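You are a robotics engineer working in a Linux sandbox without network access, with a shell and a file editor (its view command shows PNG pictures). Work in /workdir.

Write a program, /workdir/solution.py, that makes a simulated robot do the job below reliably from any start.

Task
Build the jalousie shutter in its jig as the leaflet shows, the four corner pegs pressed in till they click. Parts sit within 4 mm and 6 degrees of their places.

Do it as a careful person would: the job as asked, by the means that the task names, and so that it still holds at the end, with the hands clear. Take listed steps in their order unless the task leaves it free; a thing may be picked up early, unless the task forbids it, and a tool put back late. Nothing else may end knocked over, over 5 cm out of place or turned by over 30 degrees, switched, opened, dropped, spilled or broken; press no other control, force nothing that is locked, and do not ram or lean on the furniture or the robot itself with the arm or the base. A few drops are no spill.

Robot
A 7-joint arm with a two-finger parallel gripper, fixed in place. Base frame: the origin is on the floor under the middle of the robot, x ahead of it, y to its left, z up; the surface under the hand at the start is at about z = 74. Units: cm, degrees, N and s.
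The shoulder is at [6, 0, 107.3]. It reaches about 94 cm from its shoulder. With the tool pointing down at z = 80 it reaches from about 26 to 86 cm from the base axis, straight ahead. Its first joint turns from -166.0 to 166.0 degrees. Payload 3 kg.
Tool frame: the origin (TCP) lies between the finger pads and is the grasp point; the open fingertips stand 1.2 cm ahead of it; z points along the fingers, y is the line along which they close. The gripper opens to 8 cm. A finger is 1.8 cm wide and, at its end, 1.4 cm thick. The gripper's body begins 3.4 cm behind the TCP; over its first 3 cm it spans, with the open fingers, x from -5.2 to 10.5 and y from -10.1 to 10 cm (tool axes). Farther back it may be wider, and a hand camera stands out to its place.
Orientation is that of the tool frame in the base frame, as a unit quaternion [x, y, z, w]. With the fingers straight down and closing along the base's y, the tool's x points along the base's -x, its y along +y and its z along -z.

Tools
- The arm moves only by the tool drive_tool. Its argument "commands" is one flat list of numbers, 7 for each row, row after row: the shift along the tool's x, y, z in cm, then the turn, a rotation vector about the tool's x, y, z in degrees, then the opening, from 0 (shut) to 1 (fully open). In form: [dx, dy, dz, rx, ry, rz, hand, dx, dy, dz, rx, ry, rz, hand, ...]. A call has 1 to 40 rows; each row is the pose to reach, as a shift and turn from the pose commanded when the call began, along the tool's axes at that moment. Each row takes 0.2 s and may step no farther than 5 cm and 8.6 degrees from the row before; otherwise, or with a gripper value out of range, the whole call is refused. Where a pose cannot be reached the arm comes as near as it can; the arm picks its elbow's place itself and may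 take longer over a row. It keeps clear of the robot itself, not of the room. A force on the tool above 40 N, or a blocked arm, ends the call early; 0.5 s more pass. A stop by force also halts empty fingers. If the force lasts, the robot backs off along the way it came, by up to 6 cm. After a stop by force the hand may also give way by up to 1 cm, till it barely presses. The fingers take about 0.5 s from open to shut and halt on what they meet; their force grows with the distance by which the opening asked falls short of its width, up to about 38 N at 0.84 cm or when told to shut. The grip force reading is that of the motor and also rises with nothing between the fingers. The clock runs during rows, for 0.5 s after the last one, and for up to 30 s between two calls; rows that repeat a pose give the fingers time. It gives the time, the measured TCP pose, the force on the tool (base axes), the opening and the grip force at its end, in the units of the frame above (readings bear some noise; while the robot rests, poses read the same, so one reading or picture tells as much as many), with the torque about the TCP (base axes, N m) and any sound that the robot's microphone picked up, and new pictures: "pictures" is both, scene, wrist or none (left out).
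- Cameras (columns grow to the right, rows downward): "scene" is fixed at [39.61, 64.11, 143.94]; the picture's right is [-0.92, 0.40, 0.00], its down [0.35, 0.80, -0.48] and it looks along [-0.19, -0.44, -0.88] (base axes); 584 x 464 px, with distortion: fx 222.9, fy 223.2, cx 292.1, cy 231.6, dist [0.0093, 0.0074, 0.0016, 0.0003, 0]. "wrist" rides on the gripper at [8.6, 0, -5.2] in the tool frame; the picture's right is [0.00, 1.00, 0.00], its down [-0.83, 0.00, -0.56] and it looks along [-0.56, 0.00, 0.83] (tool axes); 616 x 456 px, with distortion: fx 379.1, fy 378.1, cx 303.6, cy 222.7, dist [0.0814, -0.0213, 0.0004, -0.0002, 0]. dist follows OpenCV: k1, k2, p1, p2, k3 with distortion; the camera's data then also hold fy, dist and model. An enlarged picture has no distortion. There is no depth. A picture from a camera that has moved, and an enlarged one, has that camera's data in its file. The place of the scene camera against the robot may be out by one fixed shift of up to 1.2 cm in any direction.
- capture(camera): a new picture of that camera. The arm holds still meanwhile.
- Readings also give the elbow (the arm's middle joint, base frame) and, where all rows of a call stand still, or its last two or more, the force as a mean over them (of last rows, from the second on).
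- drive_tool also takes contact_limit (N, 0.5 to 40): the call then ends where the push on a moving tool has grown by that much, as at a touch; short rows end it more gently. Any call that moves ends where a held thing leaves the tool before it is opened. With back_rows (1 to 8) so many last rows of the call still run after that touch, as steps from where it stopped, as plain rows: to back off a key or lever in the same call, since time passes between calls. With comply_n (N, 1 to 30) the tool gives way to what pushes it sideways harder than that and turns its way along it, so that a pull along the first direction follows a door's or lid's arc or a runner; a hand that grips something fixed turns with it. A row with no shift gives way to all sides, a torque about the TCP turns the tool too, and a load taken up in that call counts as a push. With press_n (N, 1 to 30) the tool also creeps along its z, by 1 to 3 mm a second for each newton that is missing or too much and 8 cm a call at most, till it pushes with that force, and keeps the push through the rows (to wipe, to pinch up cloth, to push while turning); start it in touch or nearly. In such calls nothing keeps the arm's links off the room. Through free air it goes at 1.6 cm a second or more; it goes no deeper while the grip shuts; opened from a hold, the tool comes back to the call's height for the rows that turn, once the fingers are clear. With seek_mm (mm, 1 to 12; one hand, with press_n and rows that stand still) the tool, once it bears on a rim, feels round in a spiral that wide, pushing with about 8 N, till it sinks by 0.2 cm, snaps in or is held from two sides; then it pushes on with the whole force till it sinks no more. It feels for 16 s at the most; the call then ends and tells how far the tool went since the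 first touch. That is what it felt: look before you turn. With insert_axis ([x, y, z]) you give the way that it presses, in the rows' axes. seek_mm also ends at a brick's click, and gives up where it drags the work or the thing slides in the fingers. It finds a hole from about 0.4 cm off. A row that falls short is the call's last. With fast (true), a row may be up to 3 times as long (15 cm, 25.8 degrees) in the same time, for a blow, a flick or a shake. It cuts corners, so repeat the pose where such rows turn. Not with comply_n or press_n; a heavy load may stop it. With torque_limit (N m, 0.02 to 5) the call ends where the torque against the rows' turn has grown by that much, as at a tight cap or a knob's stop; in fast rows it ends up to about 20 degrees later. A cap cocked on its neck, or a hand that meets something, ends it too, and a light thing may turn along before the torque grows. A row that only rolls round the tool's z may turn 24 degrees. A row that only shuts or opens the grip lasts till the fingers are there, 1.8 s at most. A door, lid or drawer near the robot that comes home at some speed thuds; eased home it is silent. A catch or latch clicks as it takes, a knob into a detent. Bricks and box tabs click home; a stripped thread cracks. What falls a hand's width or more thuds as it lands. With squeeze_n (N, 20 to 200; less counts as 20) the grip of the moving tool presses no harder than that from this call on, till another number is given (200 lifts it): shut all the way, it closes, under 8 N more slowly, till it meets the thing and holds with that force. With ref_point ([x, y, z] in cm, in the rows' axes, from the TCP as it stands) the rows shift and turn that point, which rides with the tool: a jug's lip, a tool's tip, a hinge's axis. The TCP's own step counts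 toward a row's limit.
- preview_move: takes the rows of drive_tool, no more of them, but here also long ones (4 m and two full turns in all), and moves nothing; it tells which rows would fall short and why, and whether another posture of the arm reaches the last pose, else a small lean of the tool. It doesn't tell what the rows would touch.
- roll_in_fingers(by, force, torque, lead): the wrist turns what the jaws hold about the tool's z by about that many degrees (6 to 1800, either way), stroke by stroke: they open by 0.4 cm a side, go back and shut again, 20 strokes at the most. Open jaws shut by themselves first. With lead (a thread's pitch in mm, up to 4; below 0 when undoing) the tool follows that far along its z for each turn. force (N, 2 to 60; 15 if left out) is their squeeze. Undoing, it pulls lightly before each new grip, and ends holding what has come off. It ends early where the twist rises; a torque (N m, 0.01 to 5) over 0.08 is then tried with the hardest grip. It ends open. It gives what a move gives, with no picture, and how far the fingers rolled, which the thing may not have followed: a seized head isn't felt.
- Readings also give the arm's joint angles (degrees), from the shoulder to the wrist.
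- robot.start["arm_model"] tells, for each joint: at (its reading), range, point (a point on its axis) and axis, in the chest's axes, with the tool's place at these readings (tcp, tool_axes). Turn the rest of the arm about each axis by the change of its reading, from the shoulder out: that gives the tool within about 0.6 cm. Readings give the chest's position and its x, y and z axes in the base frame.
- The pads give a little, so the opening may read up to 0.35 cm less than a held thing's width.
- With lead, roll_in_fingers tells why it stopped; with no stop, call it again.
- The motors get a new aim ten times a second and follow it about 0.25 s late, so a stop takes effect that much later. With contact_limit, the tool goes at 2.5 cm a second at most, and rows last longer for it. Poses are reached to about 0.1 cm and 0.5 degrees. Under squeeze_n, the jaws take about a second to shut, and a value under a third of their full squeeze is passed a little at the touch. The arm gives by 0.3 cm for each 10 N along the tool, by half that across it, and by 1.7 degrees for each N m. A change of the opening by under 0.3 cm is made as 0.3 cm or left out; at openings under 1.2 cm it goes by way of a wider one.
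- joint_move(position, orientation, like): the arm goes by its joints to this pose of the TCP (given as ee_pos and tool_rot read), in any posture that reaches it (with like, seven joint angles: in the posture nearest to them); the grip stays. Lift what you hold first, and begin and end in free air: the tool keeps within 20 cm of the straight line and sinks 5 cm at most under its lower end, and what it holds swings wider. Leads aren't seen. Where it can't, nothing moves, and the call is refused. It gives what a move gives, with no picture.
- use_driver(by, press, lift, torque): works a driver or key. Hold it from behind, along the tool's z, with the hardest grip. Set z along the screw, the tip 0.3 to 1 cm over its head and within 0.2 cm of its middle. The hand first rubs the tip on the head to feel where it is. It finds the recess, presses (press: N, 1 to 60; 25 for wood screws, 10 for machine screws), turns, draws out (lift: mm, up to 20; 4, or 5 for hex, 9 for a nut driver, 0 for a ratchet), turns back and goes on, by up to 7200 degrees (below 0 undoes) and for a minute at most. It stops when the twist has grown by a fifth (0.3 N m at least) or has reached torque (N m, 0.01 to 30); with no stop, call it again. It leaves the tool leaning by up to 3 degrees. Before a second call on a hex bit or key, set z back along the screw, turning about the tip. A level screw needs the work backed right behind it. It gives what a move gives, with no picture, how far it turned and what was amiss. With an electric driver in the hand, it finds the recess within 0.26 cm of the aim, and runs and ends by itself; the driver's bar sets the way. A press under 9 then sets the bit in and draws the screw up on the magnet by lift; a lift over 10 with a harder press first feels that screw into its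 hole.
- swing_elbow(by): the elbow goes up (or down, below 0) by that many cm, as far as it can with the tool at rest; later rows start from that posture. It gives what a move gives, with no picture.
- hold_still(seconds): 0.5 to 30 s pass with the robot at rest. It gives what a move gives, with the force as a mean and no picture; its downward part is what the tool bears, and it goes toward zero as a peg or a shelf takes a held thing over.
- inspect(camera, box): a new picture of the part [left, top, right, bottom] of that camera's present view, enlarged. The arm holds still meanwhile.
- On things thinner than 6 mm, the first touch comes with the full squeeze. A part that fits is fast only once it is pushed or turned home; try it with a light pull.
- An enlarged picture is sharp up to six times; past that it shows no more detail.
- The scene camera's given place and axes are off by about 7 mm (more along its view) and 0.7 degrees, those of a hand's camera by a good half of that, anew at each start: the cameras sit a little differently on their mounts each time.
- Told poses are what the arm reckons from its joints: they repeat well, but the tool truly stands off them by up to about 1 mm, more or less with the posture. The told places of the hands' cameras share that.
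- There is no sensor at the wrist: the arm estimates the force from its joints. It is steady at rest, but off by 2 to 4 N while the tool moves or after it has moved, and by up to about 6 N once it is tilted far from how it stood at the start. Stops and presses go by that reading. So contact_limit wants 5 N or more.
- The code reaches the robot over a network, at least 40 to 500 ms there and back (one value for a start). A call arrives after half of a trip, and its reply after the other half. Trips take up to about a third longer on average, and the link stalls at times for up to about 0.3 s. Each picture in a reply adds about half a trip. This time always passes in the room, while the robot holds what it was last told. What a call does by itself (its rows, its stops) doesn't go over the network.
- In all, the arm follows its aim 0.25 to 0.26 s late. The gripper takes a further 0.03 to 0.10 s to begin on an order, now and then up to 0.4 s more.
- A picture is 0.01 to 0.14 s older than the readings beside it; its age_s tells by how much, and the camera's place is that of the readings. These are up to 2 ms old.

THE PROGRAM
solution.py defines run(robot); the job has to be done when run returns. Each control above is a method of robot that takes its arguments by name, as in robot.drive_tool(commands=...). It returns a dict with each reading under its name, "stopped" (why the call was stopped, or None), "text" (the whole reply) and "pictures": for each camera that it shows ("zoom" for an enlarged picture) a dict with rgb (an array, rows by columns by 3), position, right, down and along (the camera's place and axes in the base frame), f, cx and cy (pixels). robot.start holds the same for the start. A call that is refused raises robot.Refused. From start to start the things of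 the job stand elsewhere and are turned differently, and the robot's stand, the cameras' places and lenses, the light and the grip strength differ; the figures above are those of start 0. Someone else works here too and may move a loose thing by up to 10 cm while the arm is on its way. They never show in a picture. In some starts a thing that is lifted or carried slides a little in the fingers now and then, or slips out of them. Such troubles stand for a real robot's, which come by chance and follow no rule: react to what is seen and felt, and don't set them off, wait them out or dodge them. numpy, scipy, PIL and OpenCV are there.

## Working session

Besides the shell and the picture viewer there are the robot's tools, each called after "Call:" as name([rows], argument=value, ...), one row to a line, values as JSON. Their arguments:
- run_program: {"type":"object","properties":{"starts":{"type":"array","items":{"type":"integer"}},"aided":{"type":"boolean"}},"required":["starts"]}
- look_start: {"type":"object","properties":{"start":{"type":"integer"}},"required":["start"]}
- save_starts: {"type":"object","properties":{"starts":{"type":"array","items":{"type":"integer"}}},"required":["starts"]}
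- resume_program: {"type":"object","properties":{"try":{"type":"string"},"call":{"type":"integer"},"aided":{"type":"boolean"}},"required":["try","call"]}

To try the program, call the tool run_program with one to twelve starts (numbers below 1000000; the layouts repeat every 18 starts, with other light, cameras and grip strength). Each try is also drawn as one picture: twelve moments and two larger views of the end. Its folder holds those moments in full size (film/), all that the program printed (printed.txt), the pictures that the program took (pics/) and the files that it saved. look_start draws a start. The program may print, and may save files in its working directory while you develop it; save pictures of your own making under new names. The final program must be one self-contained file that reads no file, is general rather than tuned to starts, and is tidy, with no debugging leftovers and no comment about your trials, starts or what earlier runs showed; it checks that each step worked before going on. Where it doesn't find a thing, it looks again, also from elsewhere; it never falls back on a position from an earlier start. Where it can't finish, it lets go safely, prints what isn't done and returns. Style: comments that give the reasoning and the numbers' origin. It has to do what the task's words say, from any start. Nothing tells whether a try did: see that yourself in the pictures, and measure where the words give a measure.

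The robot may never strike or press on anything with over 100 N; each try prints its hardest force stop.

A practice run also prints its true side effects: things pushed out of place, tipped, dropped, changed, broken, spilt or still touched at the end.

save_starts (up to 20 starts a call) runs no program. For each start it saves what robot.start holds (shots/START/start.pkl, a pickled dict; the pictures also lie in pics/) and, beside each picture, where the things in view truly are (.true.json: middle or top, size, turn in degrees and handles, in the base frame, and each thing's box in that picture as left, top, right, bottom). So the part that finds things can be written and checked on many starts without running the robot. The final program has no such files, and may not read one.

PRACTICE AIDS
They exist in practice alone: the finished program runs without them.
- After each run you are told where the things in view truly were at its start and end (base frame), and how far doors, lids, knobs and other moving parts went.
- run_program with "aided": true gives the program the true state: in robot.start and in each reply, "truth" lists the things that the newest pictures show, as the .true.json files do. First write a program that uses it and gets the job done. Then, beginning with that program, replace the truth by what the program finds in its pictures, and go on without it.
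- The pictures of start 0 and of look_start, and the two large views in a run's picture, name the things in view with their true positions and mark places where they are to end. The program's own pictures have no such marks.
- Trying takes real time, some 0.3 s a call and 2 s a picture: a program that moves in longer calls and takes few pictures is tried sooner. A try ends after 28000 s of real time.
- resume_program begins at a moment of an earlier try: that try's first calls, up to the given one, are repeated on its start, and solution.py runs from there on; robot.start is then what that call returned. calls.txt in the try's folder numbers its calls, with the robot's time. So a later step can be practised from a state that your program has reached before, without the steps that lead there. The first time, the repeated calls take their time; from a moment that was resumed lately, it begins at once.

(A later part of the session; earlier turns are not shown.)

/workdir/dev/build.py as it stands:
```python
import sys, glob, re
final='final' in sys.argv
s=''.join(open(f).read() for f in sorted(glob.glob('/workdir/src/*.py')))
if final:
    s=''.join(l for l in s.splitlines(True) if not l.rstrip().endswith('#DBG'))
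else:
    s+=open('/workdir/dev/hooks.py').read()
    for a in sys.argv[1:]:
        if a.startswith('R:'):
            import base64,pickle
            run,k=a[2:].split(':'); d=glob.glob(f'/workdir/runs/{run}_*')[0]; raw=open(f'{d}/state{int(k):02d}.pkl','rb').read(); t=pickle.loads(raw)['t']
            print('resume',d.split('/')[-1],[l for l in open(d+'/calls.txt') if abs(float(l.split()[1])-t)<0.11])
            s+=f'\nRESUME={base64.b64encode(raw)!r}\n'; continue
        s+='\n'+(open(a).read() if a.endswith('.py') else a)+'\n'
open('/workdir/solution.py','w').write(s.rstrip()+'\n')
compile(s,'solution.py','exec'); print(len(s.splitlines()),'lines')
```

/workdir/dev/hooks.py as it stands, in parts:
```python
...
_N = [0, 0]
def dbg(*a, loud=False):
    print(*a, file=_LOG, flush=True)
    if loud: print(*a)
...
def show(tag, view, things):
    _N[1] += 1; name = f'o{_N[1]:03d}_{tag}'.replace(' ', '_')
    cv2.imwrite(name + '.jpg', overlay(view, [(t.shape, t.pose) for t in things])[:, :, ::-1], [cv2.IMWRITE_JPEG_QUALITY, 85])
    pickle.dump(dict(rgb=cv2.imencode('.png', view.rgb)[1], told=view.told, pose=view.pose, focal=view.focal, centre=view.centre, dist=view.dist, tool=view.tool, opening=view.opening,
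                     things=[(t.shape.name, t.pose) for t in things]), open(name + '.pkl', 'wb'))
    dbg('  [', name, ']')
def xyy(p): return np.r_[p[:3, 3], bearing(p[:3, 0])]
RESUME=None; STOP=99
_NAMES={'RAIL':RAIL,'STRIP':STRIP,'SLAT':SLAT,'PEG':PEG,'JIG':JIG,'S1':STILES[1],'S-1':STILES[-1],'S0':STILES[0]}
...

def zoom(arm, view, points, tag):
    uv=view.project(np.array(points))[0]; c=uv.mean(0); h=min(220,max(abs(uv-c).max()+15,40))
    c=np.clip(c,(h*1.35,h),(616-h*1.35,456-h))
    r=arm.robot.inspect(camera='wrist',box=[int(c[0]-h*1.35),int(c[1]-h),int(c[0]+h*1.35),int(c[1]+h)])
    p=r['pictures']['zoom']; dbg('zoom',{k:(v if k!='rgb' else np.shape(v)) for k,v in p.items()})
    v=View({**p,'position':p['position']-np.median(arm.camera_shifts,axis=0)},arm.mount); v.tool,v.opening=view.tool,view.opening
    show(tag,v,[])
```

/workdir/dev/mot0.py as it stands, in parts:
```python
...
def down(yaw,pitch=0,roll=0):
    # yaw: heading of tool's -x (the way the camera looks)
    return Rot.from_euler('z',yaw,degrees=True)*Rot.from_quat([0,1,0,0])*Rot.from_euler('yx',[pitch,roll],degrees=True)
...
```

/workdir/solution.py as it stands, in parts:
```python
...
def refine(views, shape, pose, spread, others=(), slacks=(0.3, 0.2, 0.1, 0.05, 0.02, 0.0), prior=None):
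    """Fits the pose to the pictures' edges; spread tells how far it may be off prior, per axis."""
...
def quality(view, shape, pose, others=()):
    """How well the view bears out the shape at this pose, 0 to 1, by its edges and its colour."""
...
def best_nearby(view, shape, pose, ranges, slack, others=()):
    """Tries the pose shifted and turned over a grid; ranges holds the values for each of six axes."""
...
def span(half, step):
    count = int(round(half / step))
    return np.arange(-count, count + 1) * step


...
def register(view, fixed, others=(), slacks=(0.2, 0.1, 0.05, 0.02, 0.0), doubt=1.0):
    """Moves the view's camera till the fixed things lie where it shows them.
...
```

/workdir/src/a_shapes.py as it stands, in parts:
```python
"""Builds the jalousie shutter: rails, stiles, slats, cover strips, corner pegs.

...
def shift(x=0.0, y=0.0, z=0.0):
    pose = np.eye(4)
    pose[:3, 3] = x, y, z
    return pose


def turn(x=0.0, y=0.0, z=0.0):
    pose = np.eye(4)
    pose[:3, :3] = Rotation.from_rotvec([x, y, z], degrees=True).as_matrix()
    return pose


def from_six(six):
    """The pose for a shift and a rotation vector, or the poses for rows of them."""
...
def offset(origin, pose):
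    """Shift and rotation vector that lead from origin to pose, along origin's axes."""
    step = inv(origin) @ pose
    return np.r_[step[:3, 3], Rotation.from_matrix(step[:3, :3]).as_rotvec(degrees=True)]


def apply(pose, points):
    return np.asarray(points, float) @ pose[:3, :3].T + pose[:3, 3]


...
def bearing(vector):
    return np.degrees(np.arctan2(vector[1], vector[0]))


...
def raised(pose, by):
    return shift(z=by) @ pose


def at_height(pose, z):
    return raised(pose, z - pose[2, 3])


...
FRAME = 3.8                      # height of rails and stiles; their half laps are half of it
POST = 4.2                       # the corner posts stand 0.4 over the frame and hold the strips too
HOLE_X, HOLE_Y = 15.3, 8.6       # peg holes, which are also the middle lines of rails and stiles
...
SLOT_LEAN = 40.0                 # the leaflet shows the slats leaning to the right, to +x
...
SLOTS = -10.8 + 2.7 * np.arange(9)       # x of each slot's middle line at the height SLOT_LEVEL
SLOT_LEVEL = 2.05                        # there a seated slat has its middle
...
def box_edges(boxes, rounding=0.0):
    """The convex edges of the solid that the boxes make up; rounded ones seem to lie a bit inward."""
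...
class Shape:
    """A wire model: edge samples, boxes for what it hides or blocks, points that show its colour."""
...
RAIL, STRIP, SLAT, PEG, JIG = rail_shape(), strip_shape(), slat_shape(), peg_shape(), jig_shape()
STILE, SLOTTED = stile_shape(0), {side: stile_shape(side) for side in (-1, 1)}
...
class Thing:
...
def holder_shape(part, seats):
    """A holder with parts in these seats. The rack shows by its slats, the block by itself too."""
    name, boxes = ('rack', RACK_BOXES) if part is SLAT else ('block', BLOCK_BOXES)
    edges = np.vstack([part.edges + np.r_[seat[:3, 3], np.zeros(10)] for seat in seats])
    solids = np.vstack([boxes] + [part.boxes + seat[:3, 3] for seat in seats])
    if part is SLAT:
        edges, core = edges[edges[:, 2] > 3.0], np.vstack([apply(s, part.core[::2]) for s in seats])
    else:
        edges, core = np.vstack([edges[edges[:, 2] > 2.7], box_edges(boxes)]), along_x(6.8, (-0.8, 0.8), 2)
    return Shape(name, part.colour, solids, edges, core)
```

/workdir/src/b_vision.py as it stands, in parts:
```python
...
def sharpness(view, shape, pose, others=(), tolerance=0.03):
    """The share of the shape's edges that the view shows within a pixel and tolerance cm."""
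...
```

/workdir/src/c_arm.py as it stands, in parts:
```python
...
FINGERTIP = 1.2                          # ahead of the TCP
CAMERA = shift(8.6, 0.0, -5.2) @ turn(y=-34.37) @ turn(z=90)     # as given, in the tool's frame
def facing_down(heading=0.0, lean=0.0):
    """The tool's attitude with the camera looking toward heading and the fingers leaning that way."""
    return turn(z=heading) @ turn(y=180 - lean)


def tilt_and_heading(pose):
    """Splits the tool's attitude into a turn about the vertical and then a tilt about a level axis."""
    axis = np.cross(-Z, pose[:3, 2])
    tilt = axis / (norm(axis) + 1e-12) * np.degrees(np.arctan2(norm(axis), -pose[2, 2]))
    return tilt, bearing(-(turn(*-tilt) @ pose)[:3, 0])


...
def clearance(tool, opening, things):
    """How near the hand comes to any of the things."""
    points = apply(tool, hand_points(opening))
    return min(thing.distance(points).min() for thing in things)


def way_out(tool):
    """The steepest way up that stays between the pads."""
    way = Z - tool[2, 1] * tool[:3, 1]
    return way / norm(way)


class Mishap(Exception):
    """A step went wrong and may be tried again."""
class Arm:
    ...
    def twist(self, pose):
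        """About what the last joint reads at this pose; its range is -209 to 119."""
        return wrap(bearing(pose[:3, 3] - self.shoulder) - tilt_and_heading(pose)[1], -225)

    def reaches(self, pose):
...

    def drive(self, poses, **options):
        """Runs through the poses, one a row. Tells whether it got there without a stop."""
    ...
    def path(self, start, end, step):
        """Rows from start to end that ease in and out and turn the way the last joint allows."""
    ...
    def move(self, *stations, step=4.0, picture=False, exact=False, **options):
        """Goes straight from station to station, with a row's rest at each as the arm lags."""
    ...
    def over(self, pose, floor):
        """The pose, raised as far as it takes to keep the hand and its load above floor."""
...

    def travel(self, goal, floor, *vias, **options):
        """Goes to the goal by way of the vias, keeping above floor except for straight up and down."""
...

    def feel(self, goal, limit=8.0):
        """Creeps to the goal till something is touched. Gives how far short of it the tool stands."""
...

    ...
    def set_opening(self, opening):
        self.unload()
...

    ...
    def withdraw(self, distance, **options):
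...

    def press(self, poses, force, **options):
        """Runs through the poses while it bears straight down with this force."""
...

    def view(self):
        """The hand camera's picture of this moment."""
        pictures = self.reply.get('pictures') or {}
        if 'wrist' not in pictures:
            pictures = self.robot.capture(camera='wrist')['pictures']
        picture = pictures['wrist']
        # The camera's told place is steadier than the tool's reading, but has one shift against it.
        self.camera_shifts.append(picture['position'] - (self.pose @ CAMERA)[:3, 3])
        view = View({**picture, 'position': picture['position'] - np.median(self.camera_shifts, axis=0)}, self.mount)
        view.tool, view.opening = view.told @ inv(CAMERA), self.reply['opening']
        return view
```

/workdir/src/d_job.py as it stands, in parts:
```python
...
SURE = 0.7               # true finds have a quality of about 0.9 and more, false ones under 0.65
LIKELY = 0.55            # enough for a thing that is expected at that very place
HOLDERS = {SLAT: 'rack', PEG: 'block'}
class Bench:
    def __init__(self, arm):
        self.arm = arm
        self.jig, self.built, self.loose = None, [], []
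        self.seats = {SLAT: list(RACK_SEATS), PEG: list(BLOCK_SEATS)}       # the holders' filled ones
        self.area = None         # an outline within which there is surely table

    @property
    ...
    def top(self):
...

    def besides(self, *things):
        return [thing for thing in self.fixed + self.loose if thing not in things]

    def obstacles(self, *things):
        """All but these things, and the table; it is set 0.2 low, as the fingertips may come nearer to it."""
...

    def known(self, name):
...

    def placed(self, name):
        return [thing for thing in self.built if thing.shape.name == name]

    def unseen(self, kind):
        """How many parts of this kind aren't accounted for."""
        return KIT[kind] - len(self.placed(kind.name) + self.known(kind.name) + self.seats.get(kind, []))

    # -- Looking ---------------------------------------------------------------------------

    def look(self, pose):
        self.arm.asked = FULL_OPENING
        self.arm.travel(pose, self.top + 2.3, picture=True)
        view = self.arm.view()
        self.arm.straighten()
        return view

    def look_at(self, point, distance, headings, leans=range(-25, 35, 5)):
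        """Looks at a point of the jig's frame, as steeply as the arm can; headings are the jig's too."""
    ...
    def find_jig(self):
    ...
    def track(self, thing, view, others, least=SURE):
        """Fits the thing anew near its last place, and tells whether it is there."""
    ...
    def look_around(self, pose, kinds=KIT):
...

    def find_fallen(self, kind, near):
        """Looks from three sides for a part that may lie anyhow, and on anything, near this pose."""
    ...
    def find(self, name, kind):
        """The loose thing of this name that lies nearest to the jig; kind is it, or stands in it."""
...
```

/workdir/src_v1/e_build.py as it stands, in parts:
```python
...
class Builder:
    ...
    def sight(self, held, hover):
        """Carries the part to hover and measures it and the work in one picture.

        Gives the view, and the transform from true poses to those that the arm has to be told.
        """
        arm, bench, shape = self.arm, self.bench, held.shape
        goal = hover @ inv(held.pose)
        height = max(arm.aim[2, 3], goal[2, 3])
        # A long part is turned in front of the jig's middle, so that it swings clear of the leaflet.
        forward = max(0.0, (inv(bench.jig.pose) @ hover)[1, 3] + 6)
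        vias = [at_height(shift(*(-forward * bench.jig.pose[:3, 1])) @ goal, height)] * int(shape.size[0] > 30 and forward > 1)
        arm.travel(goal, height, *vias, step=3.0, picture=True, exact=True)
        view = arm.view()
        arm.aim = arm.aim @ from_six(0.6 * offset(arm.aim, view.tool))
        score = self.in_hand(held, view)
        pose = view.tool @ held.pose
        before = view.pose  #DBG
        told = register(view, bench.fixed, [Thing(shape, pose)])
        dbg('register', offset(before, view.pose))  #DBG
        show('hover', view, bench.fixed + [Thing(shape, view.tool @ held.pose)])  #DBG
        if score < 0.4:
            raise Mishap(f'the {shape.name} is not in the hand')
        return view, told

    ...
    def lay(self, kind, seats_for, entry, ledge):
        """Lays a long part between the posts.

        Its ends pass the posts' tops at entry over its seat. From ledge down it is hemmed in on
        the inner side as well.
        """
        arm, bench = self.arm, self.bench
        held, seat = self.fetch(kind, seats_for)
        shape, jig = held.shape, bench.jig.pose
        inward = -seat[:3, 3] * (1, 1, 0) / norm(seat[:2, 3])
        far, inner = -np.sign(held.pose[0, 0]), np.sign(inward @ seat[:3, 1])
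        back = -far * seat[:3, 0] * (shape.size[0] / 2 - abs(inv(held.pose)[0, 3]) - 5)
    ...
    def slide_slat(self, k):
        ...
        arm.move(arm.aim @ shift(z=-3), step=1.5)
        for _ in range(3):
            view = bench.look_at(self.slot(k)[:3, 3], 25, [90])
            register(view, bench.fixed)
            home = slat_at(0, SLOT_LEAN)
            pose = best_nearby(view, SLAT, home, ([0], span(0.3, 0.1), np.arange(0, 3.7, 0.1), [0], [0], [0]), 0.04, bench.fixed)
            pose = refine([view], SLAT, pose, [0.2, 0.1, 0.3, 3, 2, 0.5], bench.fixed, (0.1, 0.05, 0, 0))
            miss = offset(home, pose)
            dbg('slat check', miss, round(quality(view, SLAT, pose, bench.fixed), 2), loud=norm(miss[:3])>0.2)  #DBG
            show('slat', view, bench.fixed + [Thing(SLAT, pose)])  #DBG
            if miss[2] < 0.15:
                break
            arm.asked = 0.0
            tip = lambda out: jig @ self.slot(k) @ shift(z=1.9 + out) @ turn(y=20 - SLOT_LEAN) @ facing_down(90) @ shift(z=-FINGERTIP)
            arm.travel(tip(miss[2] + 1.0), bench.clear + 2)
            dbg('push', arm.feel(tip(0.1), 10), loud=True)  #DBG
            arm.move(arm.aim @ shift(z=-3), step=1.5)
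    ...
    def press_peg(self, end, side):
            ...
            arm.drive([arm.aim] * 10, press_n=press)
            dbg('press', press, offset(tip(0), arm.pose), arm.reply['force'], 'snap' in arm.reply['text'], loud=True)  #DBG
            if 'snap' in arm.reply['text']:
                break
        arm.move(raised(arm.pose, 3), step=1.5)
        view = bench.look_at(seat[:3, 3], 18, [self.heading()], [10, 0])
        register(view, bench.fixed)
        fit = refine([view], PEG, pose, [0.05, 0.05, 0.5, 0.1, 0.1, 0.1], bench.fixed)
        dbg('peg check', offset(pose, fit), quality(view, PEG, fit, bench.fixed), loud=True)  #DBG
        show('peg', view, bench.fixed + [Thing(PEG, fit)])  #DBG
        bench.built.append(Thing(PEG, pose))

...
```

```bash
cd /workdir; cat > src/e_hands.py <<'EOF'
# ---------------------------------------------------------------------------------------------
# Taking, carrying and setting down
# ---------------------------------------------------------------------------------------------

class Grip:
    """How a kind of part is taken; in each list the best value comes first.

    offsets: from its middle toward the camera, which bring its far end into the picture.
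    bites: how far the fingertips reach down from its top. plays: between each pad and the part.
    spread: how far it may sit off the planned place in the fingers, along its own axes.
    """

    def __init__(self, offsets, bites, plays, spread):
        self.offsets, self.bites, self.plays, self.spread = offsets, bites, plays, spread


LONG = (0.2, 0.1, 0.3, 0.3, 2.0, 0.3)
GRIPS = {'rail': Grip((2.5, 3.5, 4.5, 1.5, 5.5, 0), (2.0, 1.3), (0.5, 0.25), LONG),
         'stile': Grip((0, 1, -1, 2, -2, 3.5, 5, 7, 9, 11), (2.0, 1.3), (0.5, 0.25), LONG),
         'cover strip': Grip((9, 10, 11, 8, 6.5, 5, 3, 1, 12.5), (0.85,), (0.5, 0.25), LONG),
         'slat': Grip((2, 3, 4, 5, 1, 0, 6), (1.85, 1.2), (0.2,), (0.05, 0.1, 0.15, 0.3, 1.0, 0.3)),
         'peg': Grip((0,), (3.1,), (0.8, 0.55), (0.05, 0.1, 0.15, 0.3, 0.3, 0.01))}
ROOM = 0.3               # clearance that the hand should keep
CLOSE_FIT = (0.15, 0.1, 0.05, 0.02, 0.0, 0.0)


def fingertips_at(pose, heading=0.0, lean=0.0):
    """The tool over the pose's origin, with the lowest corner of its fingertips level with it."""
    height = FINGERTIP * np.cos(np.radians(lean)) + 0.9 * np.sin(np.radians(abs(lean)))
    return pose @ shift(z=height) @ facing_down(heading, lean)


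def grasps(part):
    """The ways to take the part as it lies: cost, the tool's pose in its frame, width and play."""
    grip, roll = GRIPS[part.shape.name], part.roll()
    width, height = part.shape.size[[2, 1]] if roll % 180 else part.shape.size[1:]
    width = 0.8 if part.shape is PEG else width
    plays = (0.5, 0.25) if roll % 180 else grip.plays
    for yaw, lean, (a, along), (b, bite), (c, play) in itertools.product(
            (0, 180), range(-24, 25, 4), *map(enumerate, (grip.offsets, grip.bites, plays))):
        spot = turn(x=roll) @ turn(z=yaw) @ shift(-along, 0, height / 2 - min(bite, height - 0.12))
        yield a + 5 * b + 2 * c + max(lean / 4, -lean / 2), fingertips_at(spot, 0, lean), width, play


class Hands:
    def __init__(self, arm, bench):
        self.arm, self.bench = arm, bench
        self.origin = None       # the pose from which the load was taken
        self.settled = None      # where it should sit in the fingers, but for small errors
        self.told = np.eye(4)    # from true poses to those that the arm has to be told hereabouts

    def tool_for(self, place):
        """The pose to tell the arm that brings the load to this place in the jig's frame."""
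        return self.told @ self.bench.jig.pose @ place @ inv(self.arm.load.pose)

    def cost(self, tool, opening, others):
        """Grows where the hand is cramped or its last joint nears a limit; endless where it can't go."""
        room = clearance(tool, opening, others) if self.arm.reaches(tool) else -1.0
        return np.inf if room < -0.1 else 40 * max(0.0, ROOM - room) + abs(self.arm.twist(tool) + 30) / 60

    def plan(self, part, places, others):
        """The best of the part's grasps, with the one of the places that it serves best."""
        least, best = np.inf, None
        for cost, grasp, width, play in sorted(grasps(part), key=lambda way: way[0]):
            if cost < least:
                cost += self.cost(part.pose @ grasp, width + 2 * play, others)
            for place in places:
                if cost < least:
                    total = cost + self.cost(self.bench.jig.pose @ place @ grasp, width + 2 * play, others)
                    if total < least:
                        least, best = total, (grasp, width, play, place)
        if not best:
            raise Mishap(f'the fingers can not get at the {part.shape.name}')
        dbg('plan', part.shape.name, round(least, 1), 'grasp', best[0][:3, 3], 'lean', tilt_and_heading(best[0])[0], best[1:3], loud=least > 9)  #DBG
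        return best

    def take(self, part, places, holder=None):
        """Lifts the part, which may stand in a holder. Gives the one of the places to bring it to."""
        arm, bench, name = self.arm, self.bench, part.shape.name
        source = holder or part
        if holder:
            seat = inv(holder.pose) @ part.pose
            left = [other for other in bench.seats[part.shape] if not np.allclose(other, seat, atol=0.1)]
            rest = [Thing(holder_shape(part.shape, left), holder.pose)]
        others = bench.obstacles(source) + (rest if holder else [])
        grasp, width, play, place = self.plan(part, places, others)

        def backed_off(distance):
            return shift(*(distance * way_out(part.pose @ grasp))) @ part.pose @ grasp

        arm.asked = width + 2 * play
        distance = max(2.5, norm(arm.over(backed_off(0), bench.top + 0.6) - backed_off(0)))
        arm.travel(backed_off(distance), bench.top + 2.3, exact=True, picture=True)
        view = arm.view()
        there = bench.track(source, view, bench.besides(source), LIKELY)
        if there and holder:
            part.pose, rest[0].pose = holder.pose @ seat, holder.pose
            there = bench.track(part, view, bench.besides(holder) + rest, LIKELY)
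        show('close', view, [source])  #DBG
        if not there:
            bench.lose(source)
            raise Mishap(f'the {name} is no longer where it was')
        arm.move(backed_off(distance - 0.6), exact=True)
        if arm.feel(backed_off(0), 6.0) > 0.25 or not -0.4 < arm.set_opening(0.0) - width < 0.3:
            arm.set_opening(width + 2 * play)
            arm.withdraw(distance)
            bench.lose(source)
            raise Mishap(f'the fingers did not get round the {name}')
        bench.loose.remove(source)
        if holder:
            bench.seats[part.shape] = left
            (bench.loose if left else bench.emptied).extend(rest)
        arm.load = Thing(part.shape, inv(grasp))
        self.origin, self.settled, self.told = part.pose, arm.load.pose, np.eye(4)
        arm.move(arm.over(backed_off(1.5), self.floor()) if norm(way_out(arm.aim) - Z) < 0.1 else backed_off(7), step=1.5, picture=True)
        self.in_hand(arm.view())
        return place

    def floor(self):
        """The load is carried above this height. Held off its middle, its far end may sink."""
        return self.bench.top + 1.5 + 0.2 * abs(inv(self.arm.load.pose)[0, 3])

    def in_hand(self, view):
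        """Measures how the load sits in the fingers, and tells how well the picture bears that out."""
        load, others = self.arm.load, self.bench.fixed
        shape, spread = load.shape, GRIPS[load.shape.name].spread
        last, settled = view.tool @ load.pose, view.tool @ self.settled
        pose = refine([view], shape, last, spread, others, CLOSE_FIT, settled)
        score = sharpness(view, shape, pose, others)
        dbg('tight', offset(settled, pose), round(score, 2))  #DBG
        if score < 0.93:
            # Between flat pads a part can only sink, and turn about them.
            pads = shift(*view.tool[:3, 3]) @ turn(z=bearing(view.tool[:3, 1]) - 90)
            pads[:3, :3] = np.column_stack([np.cross(view.tool[:3, 1], way_out(view.tool)), view.tool[:3, 1], way_out(view.tool)])
            slides = (span(0.1, 0.1), [0], np.arange(-1.8, 0.35, 0.1), [0], span(20, 0.5), [0])
            slid = refine([view], shape, best_nearby(view, shape, last, slides, 0.05, others, pads), spread, others, CLOSE_FIT)
            dbg('slid', offset(pads, slid @ inv(settled) @ pads), round(sharpness(view, shape, slid, others), 2), loud=sharpness(view, shape, slid, others) > score + 0.08)  #DBG
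            if sharpness(view, shape, slid, others) > score + 0.08:
                pose, score, self.settled = slid, sharpness(view, shape, slid, others), inv(view.tool) @ slid
        show('held', view, [Thing(shape, pose)])  #DBG
        if score < 0.7: dbg('in hand', shape.name, round(score, 2), _N[1], loud=True)  #DBG
        load.pose = inv(view.tool) @ pose
        return score

    def measure(self, doubt):
        """Measures the load and the work in one picture. Gives the view, and the load's place in the jig."""
        arm, bench = self.arm, self.bench
        view = arm.view()
        view.pose, view.tool = inv(self.told) @ view.pose, inv(self.told) @ view.tool
        score = self.in_hand(view)
        before = view.pose  #DBG
        self.told = self.told @ register(view, bench.fixed, [Thing(arm.load.shape, view.tool @ arm.load.pose)], doubt=doubt)
        dbg('register', offset(before, view.pose))  #DBG
        show('hover', view, bench.fixed + [Thing(arm.load.shape, view.tool @ arm.load.pose)])  #DBG
        if score < 0.4:
            raise Mishap(f'the {arm.load.shape.name} does not sit in the fingers as it should')
        return view, inv(bench.jig.pose) @ view.tool @ arm.load.pose

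    def carry(self, place):
        """Brings the load over this place of the jig's frame."""
        arm, jig = self.arm, self.bench.jig.pose
        self.told = np.eye(4)
        goal = arm.over(self.tool_for(place), self.floor())
        # A long part is turned in front of the jig's middle, so that it swings clear of the leaflet.
        vias = [shift(*(-(place[1, 3] + 6) * jig[:3, 1])) @ goal] * int(arm.load.shape.size[0] > 30 and place[1, 3] > -5)
        arm.travel(goal, self.floor(), *vias, step=3.0, picture=True, exact=True)
        self.measure(1.0)

    def line_up(self, place):
        """Brings the load to this place, from just above, till a picture shows it there. Gives that view."""
        for _ in range(3):
            self.arm.move(self.tool_for(place), step=1.5, exact=True, picture=True)
            view, seen = self.measure(0.5)
            corners = self.arm.load.shape.corners
            dbg('line up', offset(place, seen))  #DBG
            if abs(apply(seen, corners) - apply(place, corners)).max() < 0.3:
                break
        return view

    def release(self, opening):
        self.arm.set_opening(opening)
        self.arm.withdraw(3.0)

    def set_down(self, place):
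        """Lowers the load at this place till it touches, and lets it go."""
        arm, bench = self.arm, self.bench
        self.carry(place)
        goal = self.tool_for(place)
        arm.move(shift(*(3 * way_out(goal))) @ goal, exact=True, contact_limit=10)
        arm.feel(raised(goal, -0.2), 6.0)
        self.release(arm.reply['opening'] + 1.0)

    def put_back(self):
        self.set_down(inv(self.bench.jig.pose) @ self.origin)

    def poke(self, point, headings, leans=range(0, 25, 4)):
        """The best pose with shut fingertips on this point; it and the headings are in the jig's frame."""
        jig, others = self.bench.jig.pose, self.bench.obstacles()
        poses = [(abs(lean), fingertips_at(jig @ shift(*point), heading, lean)) for heading in headings for lean in leans]
        return min(poses, key=lambda way: way[0] + self.cost(raised(way[1], 0.5), 0.0, others))[1]


EOF
rm src/e_build.py
cat > src/f_build.py <<'EOF'
# ---------------------------------------------------------------------------------------------
# Building
# ---------------------------------------------------------------------------------------------

# How far over its seat a long part's ends pass the posts' tops, and from how far over it down it is
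# hemmed in on the inner side too: a rail by the jig's ridge, a stile by the rails' middles.
ENTRIES = {RAIL: (POST, 0.3), STILE: (POST - FRAME / 2, FRAME / 2), STRIP: (POST - FRAME, 0.0)}
# Where a slat can be let go: how far out of its slot, and at what lean. Where the hand has no room to
# bring it deep, it is stood steeper into the slots' mouths, and slides home from there.
SLAT_RELEASES = ((0.8, 40), (1.4, 40), (2.0, 40), (2.8, 38), (3.1, 36), (3.2, 33), (3.3, 30), (3.35, 28), (3.45, 26))
SHANK = 4.4
SPARE_TRIES = 7          # for each kind of part


class Builder:
    def __init__(self, robot):
        self.arm = Arm(robot)
        self.bench = Bench(self.arm)
        self.hands = Hands(self.arm, self.bench)

    def slot(self, k):
        """The seat in the k-th pair of slots, as the two stiles really lie."""
        ends = sorted((apply(inv(self.bench.jig.pose) @ stile.pose, (SLOTS[k], 0, 0))
                       for stile in self.bench.placed('stile')), key=lambda end: end[1])
        x, y, _ = np.mean(ends, axis=0)
        return shift(x, y, SLOT_LEVEL) @ turn(z=bearing(ends[1] - ends[0]) - 90) @ turn(y=SLOT_LEAN) @ turn(z=90)

    def open_seats(self, kind):
        """The places in the jig that still want a part of this kind, in the order of filling."""
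        if kind is RAIL:
            # Against the posts, so that the stiles have all the play between the rails.
            seats = [shift(end * (HOLE_X + 0.04), 0, FRAME / 2) @ turn(z=90) for end in (-1, 1)]
        elif kind is SLAT:
            seats = [self.slot(k) for k in range(len(SLOTS))]
        elif kind is PEG:
            seats = [shift(end * HOLE_X, side * HOLE_Y, FRAME + 1.0 - 1.5) for side in (1, -1) for end in (-1, 1)]
        else:
            seats = [shift(0, side * HOLE_Y, FRAME / 2 if kind is STILE else FRAME + 0.5) for side in (1, -1)]
        filled = [(inv(self.bench.jig.pose) @ thing.pose)[:2, 3] for thing in self.bench.placed(kind.name)]
        return [seat for seat in seats if all(norm(seat[:2, 3] - spot) > 1.3 for spot in filled)]

    def fetch(self, kind, places_for):
        """Takes a part of this kind: one that lies about, or else the outermost in its holder."""
        bench = self.bench
        if bench.known(kind.name) or not bench.seats.get(kind):
            part = bench.find(kind.name, kind)
            return self.hands.take(part, places_for(part.shape))
        holder = bench.find(HOLDERS[kind], kind)
        pose = min((holder.pose @ bench.seats[kind][end] for end in (0, -1)),
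                   key=lambda pose: norm(pose[:3, 3] - bench.jig.pose[:3, 3]))
        return self.hands.take(Thing(kind, pose), places_for(kind), holder)

    def inspect(self, place, distance, leans=range(-25, 35, 5)):
        """A view of this place in the jig, with the camera set right by the work that it shows."""
        heading = tilt_and_heading(inv(self.bench.jig.pose) @ self.arm.aim)[1]
        view = self.bench.look_at(place[:3, 3], distance, [heading, heading + 180], leans)
        register(view, self.bench.fixed, [Thing(self.arm.let_go.shape, self.bench.jig.pose @ place)])
        return view

    # -- Rails, stiles and cover strips ----------------------------------------------------

    def lay(self, kind):
        """Lays a long part between the posts."""
        arm, bench, hands = self.arm, self.bench, self.hands

        def places_for(shape):
            seats = self.open_seats(kind)
            if kind is STILE:
                return [seat for seat in seats if shape is SLOTTED[-np.sign(seat[1, 3])]]
            return [seats[0], seats[0] @ turn(z=180)]

        seat = self.fetch(kind, places_for)
        shape, home = arm.load.shape, bench.jig.pose @ seat
        inward, far = -seat[:3, 3] * (1, 1, 0) / norm(seat[:2, 3]), -np.sign(arm.load.pose[0, 0])
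        # It is first held inward and back from its seat, where the picture shows the corner beside it.
        back = -far * seat[:3, 0] * (shape.size[0] / 2 - abs(inv(arm.load.pose)[0, 3]) - 5)
        hands.carry(shift(*(6 * inward + back)) @ seat)
        if not any(self.enter(seat, *ENTRIES[kind], inward, far) for _ in range(3)):
            raise Mishap(f'the {shape.name} does not go into its place')
        hands.release(shape.size[1] + 1.0)
        view = self.inspect(seat, 13 + 0.7 * shape.size[0])
        pose = refine([view], shape, home, [0.3, 0.3, 0.3, 1, 1, 1], bench.fixed)
        dbg('check', shape.name, offset(home, pose), round(quality(view, shape, pose, bench.fixed), 2), loud=norm(offset(home, pose)[:3]) > 0.2 or quality(view, shape, pose, bench.fixed) < 0.8)  #DBG
        show('check', view, bench.fixed + [Thing(shape, pose)])  #DBG
        if quality(view, shape, pose, bench.fixed) < LIKELY or not seated(shape, pose, home):
            raise Mishap(f'the {shape.name} does not lie in its place')
        bench.built.append(Thing(shape, refine([view], shape, home, [0.1, 0.1, 0.01, 0.01, 0.01, 0.3], bench.fixed)))

    def enter(self, seat, entry, ledge, inward, far):
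        """Brings the held long part into its seat, or else out again. Tells which.

        There is too little play to drop it straight in. So its far end dips in first and slides
        to the end wall, the near end follows, and then it slides to the side walls and down.
        """
        arm, hands, shape = self.arm, self.hands, self.arm.load.shape
        pivot = shift(far * shape.size[0] / 2, 0, POST + 0.2 - entry - seat[2, 3])

        def place(lengthwise, outward, height, pitch):
            return shift(*(-outward * inward)) @ seat @ shift(far * lengthwise, 0, height) @ pivot @ turn(y=far * pitch) @ inv(pivot)

        # The arm gives 0.15 for 10 N, so aiming 0.1 to 0.2 past a wall or ledge holds the part against it.
        wall, inside, pressed = 0.2, max(entry - 1.0, ledge - 0.25), ledge - 0.15
        stages = np.array([(-0.4, -0.4, entry + 0.6, 5), (-0.4, -0.4, inside, 5), (wall, -0.4, inside, 5),
                           (wall, -0.4, max(inside, pressed), 0), (0, -0.4, pressed, 0), (0, wall, pressed, 0),
                           (0, wall, max(ledge - 0.5, 0), 0), (0, 0.02, 0.1, 0), (0, 0.02, -0.05, 0)])
        hands.line_up(place(*stages[0]))
        rows = []
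        for start, end in zip(stages, stages[1:]):
            count = int(norm((end - start) / (0.5, 0.5, 0.5, 1.2))) + 1
            rows += [hands.tool_for(place(*(start + (end - start) * min(1, k / count)))) for k in range(1, count + 2)]
        through = arm.drive(rows[:39] + rows[-1:], contact_limit=20, pictures='wrist')
        for wiggle in (0.15, 0.3, None):
            _, seen = hands.measure(0.3)
            dbg('down', through, offset(seat, seen), arm.reply['force'], arm.reply['torque'], loud=not (through and seated(shape, seen, seat)))  #DBG
            if seated(shape, seen, seat):
                return True
            if wiggle:
                level = at_height(hands.tool_for(seat), arm.aim[2, 3])
                circle = [shift(wiggle * np.cos(a), wiggle * np.sin(a)) @ level for a in np.linspace(0, 4 * np.pi, 17)]
                arm.press(circle + [level] * 3, 8, pictures='wrist')
        arm.move(raised(arm.aim, entry + 2.5), step=1.0, picture=True)
        hands.measure(1.0)
        return False

    # -- Slats -----------------------------------------------------------------------------

    def slide_slat(self, kind):
        arm, bench, hands = self.arm, self.bench, self.hands
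        seat = self.open_seats(SLAT)[0]

        def slat_at(out, lean, aside=0.0):
            return seat @ shift(0, -aside, out - 1.9) @ turn(x=lean - SLOT_LEAN) @ shift(z=1.9)

        steepest = slat_at(*SLAT_RELEASES[-1])
        way = inv(steepest) @ self.fetch(SLAT, lambda shape: [steepest, steepest @ turn(z=180)])

        def room(release):
            tools = [hands.tool_for(slat_at(out, release[1]) @ way) for out in np.arange(release[0], 7.5, 0.3)]
            return min(0.25, *(clearance(tool, 2.0, bench.obstacles()) for tool in tools)) - (not arm.reaches(tools[0]))

        hands.carry(slat_at(7.5, max(SLAT_RELEASES, key=room)[1]) @ way)
        for _ in range(3):
            out, lean = max(SLAT_RELEASES, key=room)
            dbg('slat', out, lean)  #DBG
            hands.line_up(slat_at(5.0, lean, -0.1) @ way)
            # Its lower edge meets the slots' ramps just short of the lips, and follows them in.
            goal = hands.tool_for(slat_at(out, lean) @ way)
            arm.move(hands.tool_for(slat_at(3.9, lean, 0.06) @ way), goal, step=0.5, contact_limit=15, picture=True)
            _, seen = hands.measure(0.3)
            ends = apply(inv(seat) @ seen, [(-7.9, 0, -1.9), (7.9, 0, -1.9)])
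            dbg('short', offset(arm.pose, goal), arm.reply['force'], ends.ravel(), loud=ends[:, 2].max() + 1.9 > out + 0.2)  #DBG
            if ends[:, 2].max() + 1.9 < max(out + 0.3, 3.0):
                break
            arm.withdraw(3.0, picture=True)
            hands.measure(1.0)
        else:
            raise Mishap('the slat does not go into its slots')
        hands.release(2.0)
        self.seat_slat(seat)

    def seat_slat(self, seat):
        """Sees that the slat which stands in these slots is at their bottom, and pushes it if not."""
        arm, bench, home = self.arm, self.bench, self.bench.jig.pose @ seat
        for _ in range(3):
            view = bench.look_at(seat[:3, 3], 25, [90, 270])
            register(view, bench.fixed)
            pose = best_nearby(view, SLAT, home, ([0], span(0.3, 0.1), np.arange(0, 3.7, 0.1), [0], span(12, 2), [0]), 0.04, bench.fixed)
            pose = refine([view], SLAT, pose, [0.2, 0.1, 0.3, 3, 2, 0.5], bench.fixed, CLOSE_FIT)
            tops = apply(inv(home) @ pose, [(-7.9, 0, 1.9), (7.9, 0, 1.9)])
            dbg('slat check', offset(home, pose), round(quality(view, SLAT, pose, bench.fixed), 2), loud=norm(offset(home, pose)[:3]) > 0.25 or quality(view, SLAT, pose, bench.fixed) < 0.65)  #DBG
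            show('slat', view, bench.fixed + [Thing(SLAT, pose)])  #DBG
            if quality(view, SLAT, pose, bench.fixed) < 0.45:
                break
            if tops[:, 2].max() < 1.9 + 0.35:
                bench.built.append(Thing(SLAT, home))
                return
            # Its higher end is pushed along the slot till the fingertips are level with the frame's top.
            along = np.clip(-20 * offset(home, pose)[4] / 7.9, -4, 4)
            goal = self.hands.poke(apply(seat, (along, 0, 1.9)) * (1, 1, 0) + FRAME * Z, (0, 180))
            arm.asked = 0.0
            arm.travel(shift(*((tops[:, 2].max() - 1.0) * home[:3, 2])) @ goal, bench.top + 2.3)
            dbg('push', arm.feel(goal, 10), loud=True)  #DBG
            arm.withdraw(3.0)
        raise Mishap('the slat does not lie in its slots')

    # -- Pegs ------------------------------------------------------------------------------

    def press_peg(self, kind):
        arm, bench, hands = self.arm, self.bench, self.hands
        seat, jig = self.open_seats(PEG)[0], bench.jig.pose
        strip = min(bench.placed(STRIP.name), key=lambda thing: thing.distance([(jig @ seat)[:3, 3]])[0])
        # The peg slides in freely till it is 2.3 out. That far it is brought in the fingers.
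        place = self.fetch(PEG, lambda shape: [raised(seat, 2.25) @ turn(z=yaw) for yaw in range(0, 360, 45)])
        hands.carry(place)
        for _ in range(3):
            view = hands.line_up(at_height(place, seat[2, 3] + SHANK + 0.6))
            strip.pose = refine([view], STRIP, strip.pose, [0.05, 0.05, 0.01, 0.01, 0.01, 0.2],
                                bench.besides(strip) + [Thing(PEG, view.tool @ arm.load.pose)], CLOSE_FIT)
            holes = apply(inv(jig) @ strip.pose, [(-HOLE_X, 0, 0), (HOLE_X, 0, 0)])
            place[:2, 3] = min(holes, key=lambda hole: norm(hole - seat[:3, 3]))[:2]
            goal = hands.tool_for(place)
            arm.move(raised(goal, SHANK - 2.25 + 0.35), exact=True)
            short = arm.feel(goal, 10)
            dbg('peg', round(short, 2), arm.reply['force'], loud=short > 0.5)  #DBG
            if short > 1.6:
                arm.press([arm.aim] * 8, 10, seek_mm=4)
                dbg('seek', offset(arm.pose, goal), arm.reply['text'].split('\n')[-3:], loud=True)  #DBG
            # A peg that has hit the rim may have been pushed up between the pads, so its own place counts.
            _, seen = hands.measure(0.3)
            dbg('peg in', offset(place, seen))  #DBG
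            if seen[2, 3] < place[2, 3] + 1.2:
                break
            arm.move(raised(arm.aim, 2.5), step=1.5, picture=True)
            hands.measure(1.0)
        else:
            raise Mishap('the peg does not go into its hole')
        arm.set_opening(2.6)
        arm.move(raised(arm.aim, 4.5), step=1.5)
        self.seat_peg(at_height(place, seat[2, 3]))

    def seat_peg(self, seat):
        """Presses the peg that stands in this hole with the shut fingertips till it clicks."""
        arm, bench, home = self.arm, self.bench, self.bench.jig.pose @ seat
        heading = tilt_and_heading(inv(bench.jig.pose) @ arm.aim)[1]
        for _ in range(3):
            goal = self.hands.told @ self.hands.poke(apply(seat, 2.9 * Z), (heading, heading + 90, heading - 90))
            arm.asked = 0.0
            arm.travel(raised(goal, SHANK), bench.top + 2.3, exact=True)
            out = arm.feel(raised(goal, -0.2), 6) - 0.2
            clicked = 'snap' in arm.reply['text']
            dbg('touch', out, arm.reply['force'])  #DBG
            if out < 0.1 and not clicked and quality(self.inspect(seat, 18, [10, 0, 20]), PEG, home, bench.fixed) < LIKELY:
                break
            # Push fits take 6 to 30 N.
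            for force in (22, 26, 30):
                if not clicked:
                    arm.press([arm.aim] * 10, force)
                    clicked = 'snap' in arm.reply['text']
                    dbg('press', force, offset(goal, arm.pose), arm.reply['force'], clicked, loud=force > 22)  #DBG
            arm.move(raised(arm.pose, 3), step=1.5)
            view = self.inspect(seat, 18, [10, 0, 20])
            pose = refine([view], PEG, home, [0.05, 0.05, 0.5, 0.1, 0.1, 0.1], bench.fixed)
            dbg('peg check', offset(home, pose), round(quality(view, PEG, pose, bench.fixed), 2), clicked, loud=not clicked or quality(view, PEG, pose, bench.fixed) < 0.7)  #DBG
            show('peg', view, bench.fixed + [Thing(PEG, pose)])  #DBG
            if clicked or (quality(view, PEG, pose, bench.fixed) > SURE and offset(home, pose)[2] < 0.15):
                bench.built.append(Thing(PEG, home))
                return
        raise Mishap('the peg does not click home')

    # -- The leaflet's steps ---------------------------------------------------------------

    def recover(self, kind):
        """After a mishap: empties the hand, and finds out where the parts of this kind have got to."""
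        arm, bench = self.arm, self.bench
        if arm.load:
            self.hands.put_back()
        places, bench.lost, arm.let_go = bench.lost + [arm.let_go] * bool(arm.let_go), [], None
        for thing in places:
            if bench.unseen(kind) or thing.shape.name in HOLDERS.values():
                bench.look_around(thing.pose)
            if bench.unseen(kind):
                bench.find_fallen(kind, thing.pose)

    def fit_all(self, kind, fit):
        """Fits all parts of this kind, and tells whether it could."""
        mishaps, settled = 0, True
        while self.open_seats(kind) and mishaps <= SPARE_TRIES:
            try:
                if not settled:
                    self.recover(kind)
                step_begins(self, kind)  #DBG
                fit(kind)
                self.arm.let_go, settled = None, True
            except Mishap as mishap:
                print(f'Trying again: {mishap}.')
                dbg('MISHAP', mishap, 't', self.arm.reply['time_s'], 'pic', _N[1], 'at', xyy(inv(self.bench.jig.pose) @ self.arm.pose), loud=True)  #DBG
                mishaps, settled = mishaps + 1, False
        return not self.open_seats(kind)

    def build(self):
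        steps = ((RAIL, self.lay), (STILE, self.lay), (SLAT, self.slide_slat), (STRIP, self.lay), (PEG, self.press_peg))
        return all(self.fit_all(kind, fit) for kind, fit in steps)


def seated(shape, pose, seat):
    """Whether a long part lies in its seat; on a post or a ridge, an end would be 0.3 or more too high."""
    ends = apply(inv(seat) @ pose, [(-shape.size[0] / 2, 0, 0), (shape.size[0] / 2, 0, 0)])
    return abs(ends[:, 1:]).max() < 0.28 and abs(ends[:, 0].mean()) < 0.35


def run(robot):
    builder = Builder(robot)
    run_dev(builder)  #DBG
EOF
python3 - <<'EOF'
import re
p='/workdir/src/d_job.py'; s=open(p).read()
s=s.replace("""        self.jig, self.built, self.loose = None, [], []
""","""        self.jig, self.built, self.loose = None, [], []
        self.emptied = []        # holders with nothing left in them
        self.lost = []           # things as they were last seen, to be sought there
""")
s=s.replace("self.fixed + self.loose if thing not in things]","self.fixed + self.loose + self.emptied if thing not in things]")
s=s.replace("""    # -- Looking ---""","""    def lose(self, thing):
        self.loose.remove(thing)
        self.lost.append(thing)

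    # -- Looking ---""")
open(p,'w').write(s)
p='/workdir/src/a_shapes.py'; s=open(p).read()
s=s.replace("""    edges = np.vstack([part.edges + np.r_[seat[:3, 3], np.zeros(10)] for seat in seats])
    solids""","""    if not seats:
        return Shape(name, 'wood', boxes, box_edges(boxes), [])
    edges = np.vstack([part.edges + np.r_[seat[:3, 3], np.zeros(10)] for seat in seats])
    solids""")
open(p,'w').write(s)
p='/workdir/src/c_arm.py'; s=open(p).read()
s=s.replace("""        view.tool, view.opening = view.told @ inv(CAMERA), self.reply['opening']
        return view
""","""        view.tool, view.opening = view.told @ inv(CAMERA), self.reply['opening']
        if norm(self.aim - view.tool) < 0.2:
            self.aim = self.aim @ from_six(0.6 * offset(self.aim, view.tool))
        return view
""")
open(p,'w').write(s)
p='/workdir/dev/hooks.py'; s=open(p).read()
i=s.index('RESUME=None'); j=s.index('def zoom')
s=s[:i]+'''RESUME=None; STOP=99; BEFORE={}
_NAMES={'RAIL':RAIL,'STRIP':STRIP,'SLAT':SLAT,'PEG':PEG,'JIG':JIG,'S1':SLOTTED[1],'S-1':SLOTTED[-1],'S0':STILE}
class _Stop(Exception): pass
_STEP=[0]
def step_begins(b,kind):
    k=len(b.bench.built); n=b.bench; names={id(v):k for k,v in _NAMES.items()}
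    f=lambda ts:[(names.get(id(t.shape),t.shape.name),t.pose) for t in ts]
    pickle.dump(dict(k=k,t=b.arm.reply['time_s'],jig=n.jig.pose,built=f(n.built),loose=f(n.loose),emptied=f(n.emptied),mount=b.arm.mount,shifts=b.arm.camera_shifts,seats=[n.seats[SLAT],n.seats[PEG]],
        area=n.area,aim=b.arm.aim,asked=b.arm.asked,shoulder=b.arm.shoulder),open(f'state{_STEP[0]:02d}.pkl','wb'))
    dbg('=== step',k,kind.name,b.arm.reply['time_s'],'state',_STEP[0]); _STEP[0]+=1
    if k>=STOP: raise _Stop()
    if BEFORE.get(k): BEFORE[k].pop(0)(b)
def load_state(b,d):
    n=b.bench; n.jig=Thing(JIG,d['jig']); n.seats={SLAT:d['seats'][0],PEG:d['seats'][1]}
    f=lambda ts:[Thing(_NAMES[k] if k in _NAMES else holder_shape(SLAT if k=='rack' else PEG,n.seats[SLAT if k=='rack' else PEG]),p) for k,p in ts]
    n.built,n.loose,n.emptied=f(d['built']),f(d['loose']),f(d.get('emptied',[])); a=b.arm; a.mount,a.camera_shifts,a.aim,a.asked,a.shoulder=d['mount'],d['shifts'],d['aim'],d['asked'],d['shoulder']
    n.area=d['area']
def run_dev(b):
    if RESUME: load_state(b,pickle.loads(base64.b64decode(RESUME)))
    else: b.bench.find_jig()
    try: print('DONE' if b.build() else 'NOT DONE', len(b.bench.built), b.arm.reply['time_s'], round(time.process_time()))
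    except _Stop: pass

'''+s[j:]
open(p,'w').write(s)
EOF
python3 dev/build.py; python3 -m pyflakes solution.py 2>/dev/null | head
```

```text
1629 lines
```

```bash
cd /workdir; cat > dev/sub.py <<'EOF'
def sub(f, a, b, n=1):
    import glob
    p = glob.glob(f'/workdir/src/{f}_*.py')[0] if len(f) == 1 else f
    s = open(p).read()
    assert s.count(a) >= 1, ('missing', f, a[:70])
    assert n != 1 or s.count(a) == 1, ('many', f, a[:70])
    open(p, 'w').write(s.replace(a, b))
def between(f, a, b, new):
    import glob
    p = glob.glob(f'/workdir/src/{f}_*.py')[0] if len(f) == 1 else f
    s = open(p).read(); i = s.index(a); j = s.index(b, i) if b else len(s)
    open(p, 'w').write(s[:i] + new + s[j:])
EOF
python3 - <<'EOF'
import sys; sys.path.insert(0,'/workdir/dev')
from sub import *
sub('e',"""        arm.move(arm.over(backed_off(1.5), self.floor()) if norm(way_out(arm.aim) - Z) < 0.1 else backed_off(7), step=1.5, picture=True)
""","""        arm.withdraw(max(3.0, norm(arm.over(arm.aim, self.floor()) - arm.aim)), picture=True)
""")
sub('e',"""            pads = shift(*view.tool[:3, 3]) @ turn(z=bearing(view.tool[:3, 1]) - 90)
            pads[:3, :3] = np.column_stack([np.cross(view.tool[:3, 1], way_out(view.tool)), view.tool[:3, 1], way_out(view.tool)])
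""","""            pads, up = view.tool.copy(), way_out(view.tool)
            pads[:3, 0], pads[:3, 2] = np.cross(pads[:3, 1], up), up
""")
sub('e',"""    def measure(self, doubt):
        \"\"\"Measures the load and the work in one picture. Gives the view, and the load's place in the jig.\"\"\"
""","""    def measure(self, doubt, least=0.0):
        \"\"\"Measures the load and the work in one picture. Gives the view, and the load's place in the jig.

        doubt: how much of the arm's own error may have changed since the last time.
        \"\"\"
""")
sub('e',"if score < 0.4:","if score < least:")
sub('e',"""        self.measure(1.0)
""","""        self.measure(1.0, least)
""")
sub('e',"def carry(self, place):","def carry(self, place, least=0.4):")
sub('e',"self.measure(0.5)","self.measure(0.5, 0.4)")
sub('e',"        self.carry(place)\n","        self.carry(place, 0.0)\n")
sub('f',"def inspect(self, place, distance,","def inspect(self, shape, place, distance,")
sub('f',"Thing(self.arm.let_go.shape, self.bench","Thing(shape, self.bench")
sub('f',"A view of this place in the jig,","A view of the part at this place in the jig,")
sub('f',"self.inspect(seat, 13 +","self.inspect(shape, seat, 13 +")
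sub('f',"""            if out < 0.1 and not clicked and quality(self.inspect(seat, 18, [10, 0, 20]), PEG, home, bench.fixed) < LIKELY:
                break
""","")
sub('f',"                if not clicked:\n","                if out > -0.1 and not clicked:\n")
sub('f',"view = self.inspect(seat, 18,","view = self.inspect(PEG, seat, 18,")
EOF
python3 dev/build.py
```

```text
1630 lines
```

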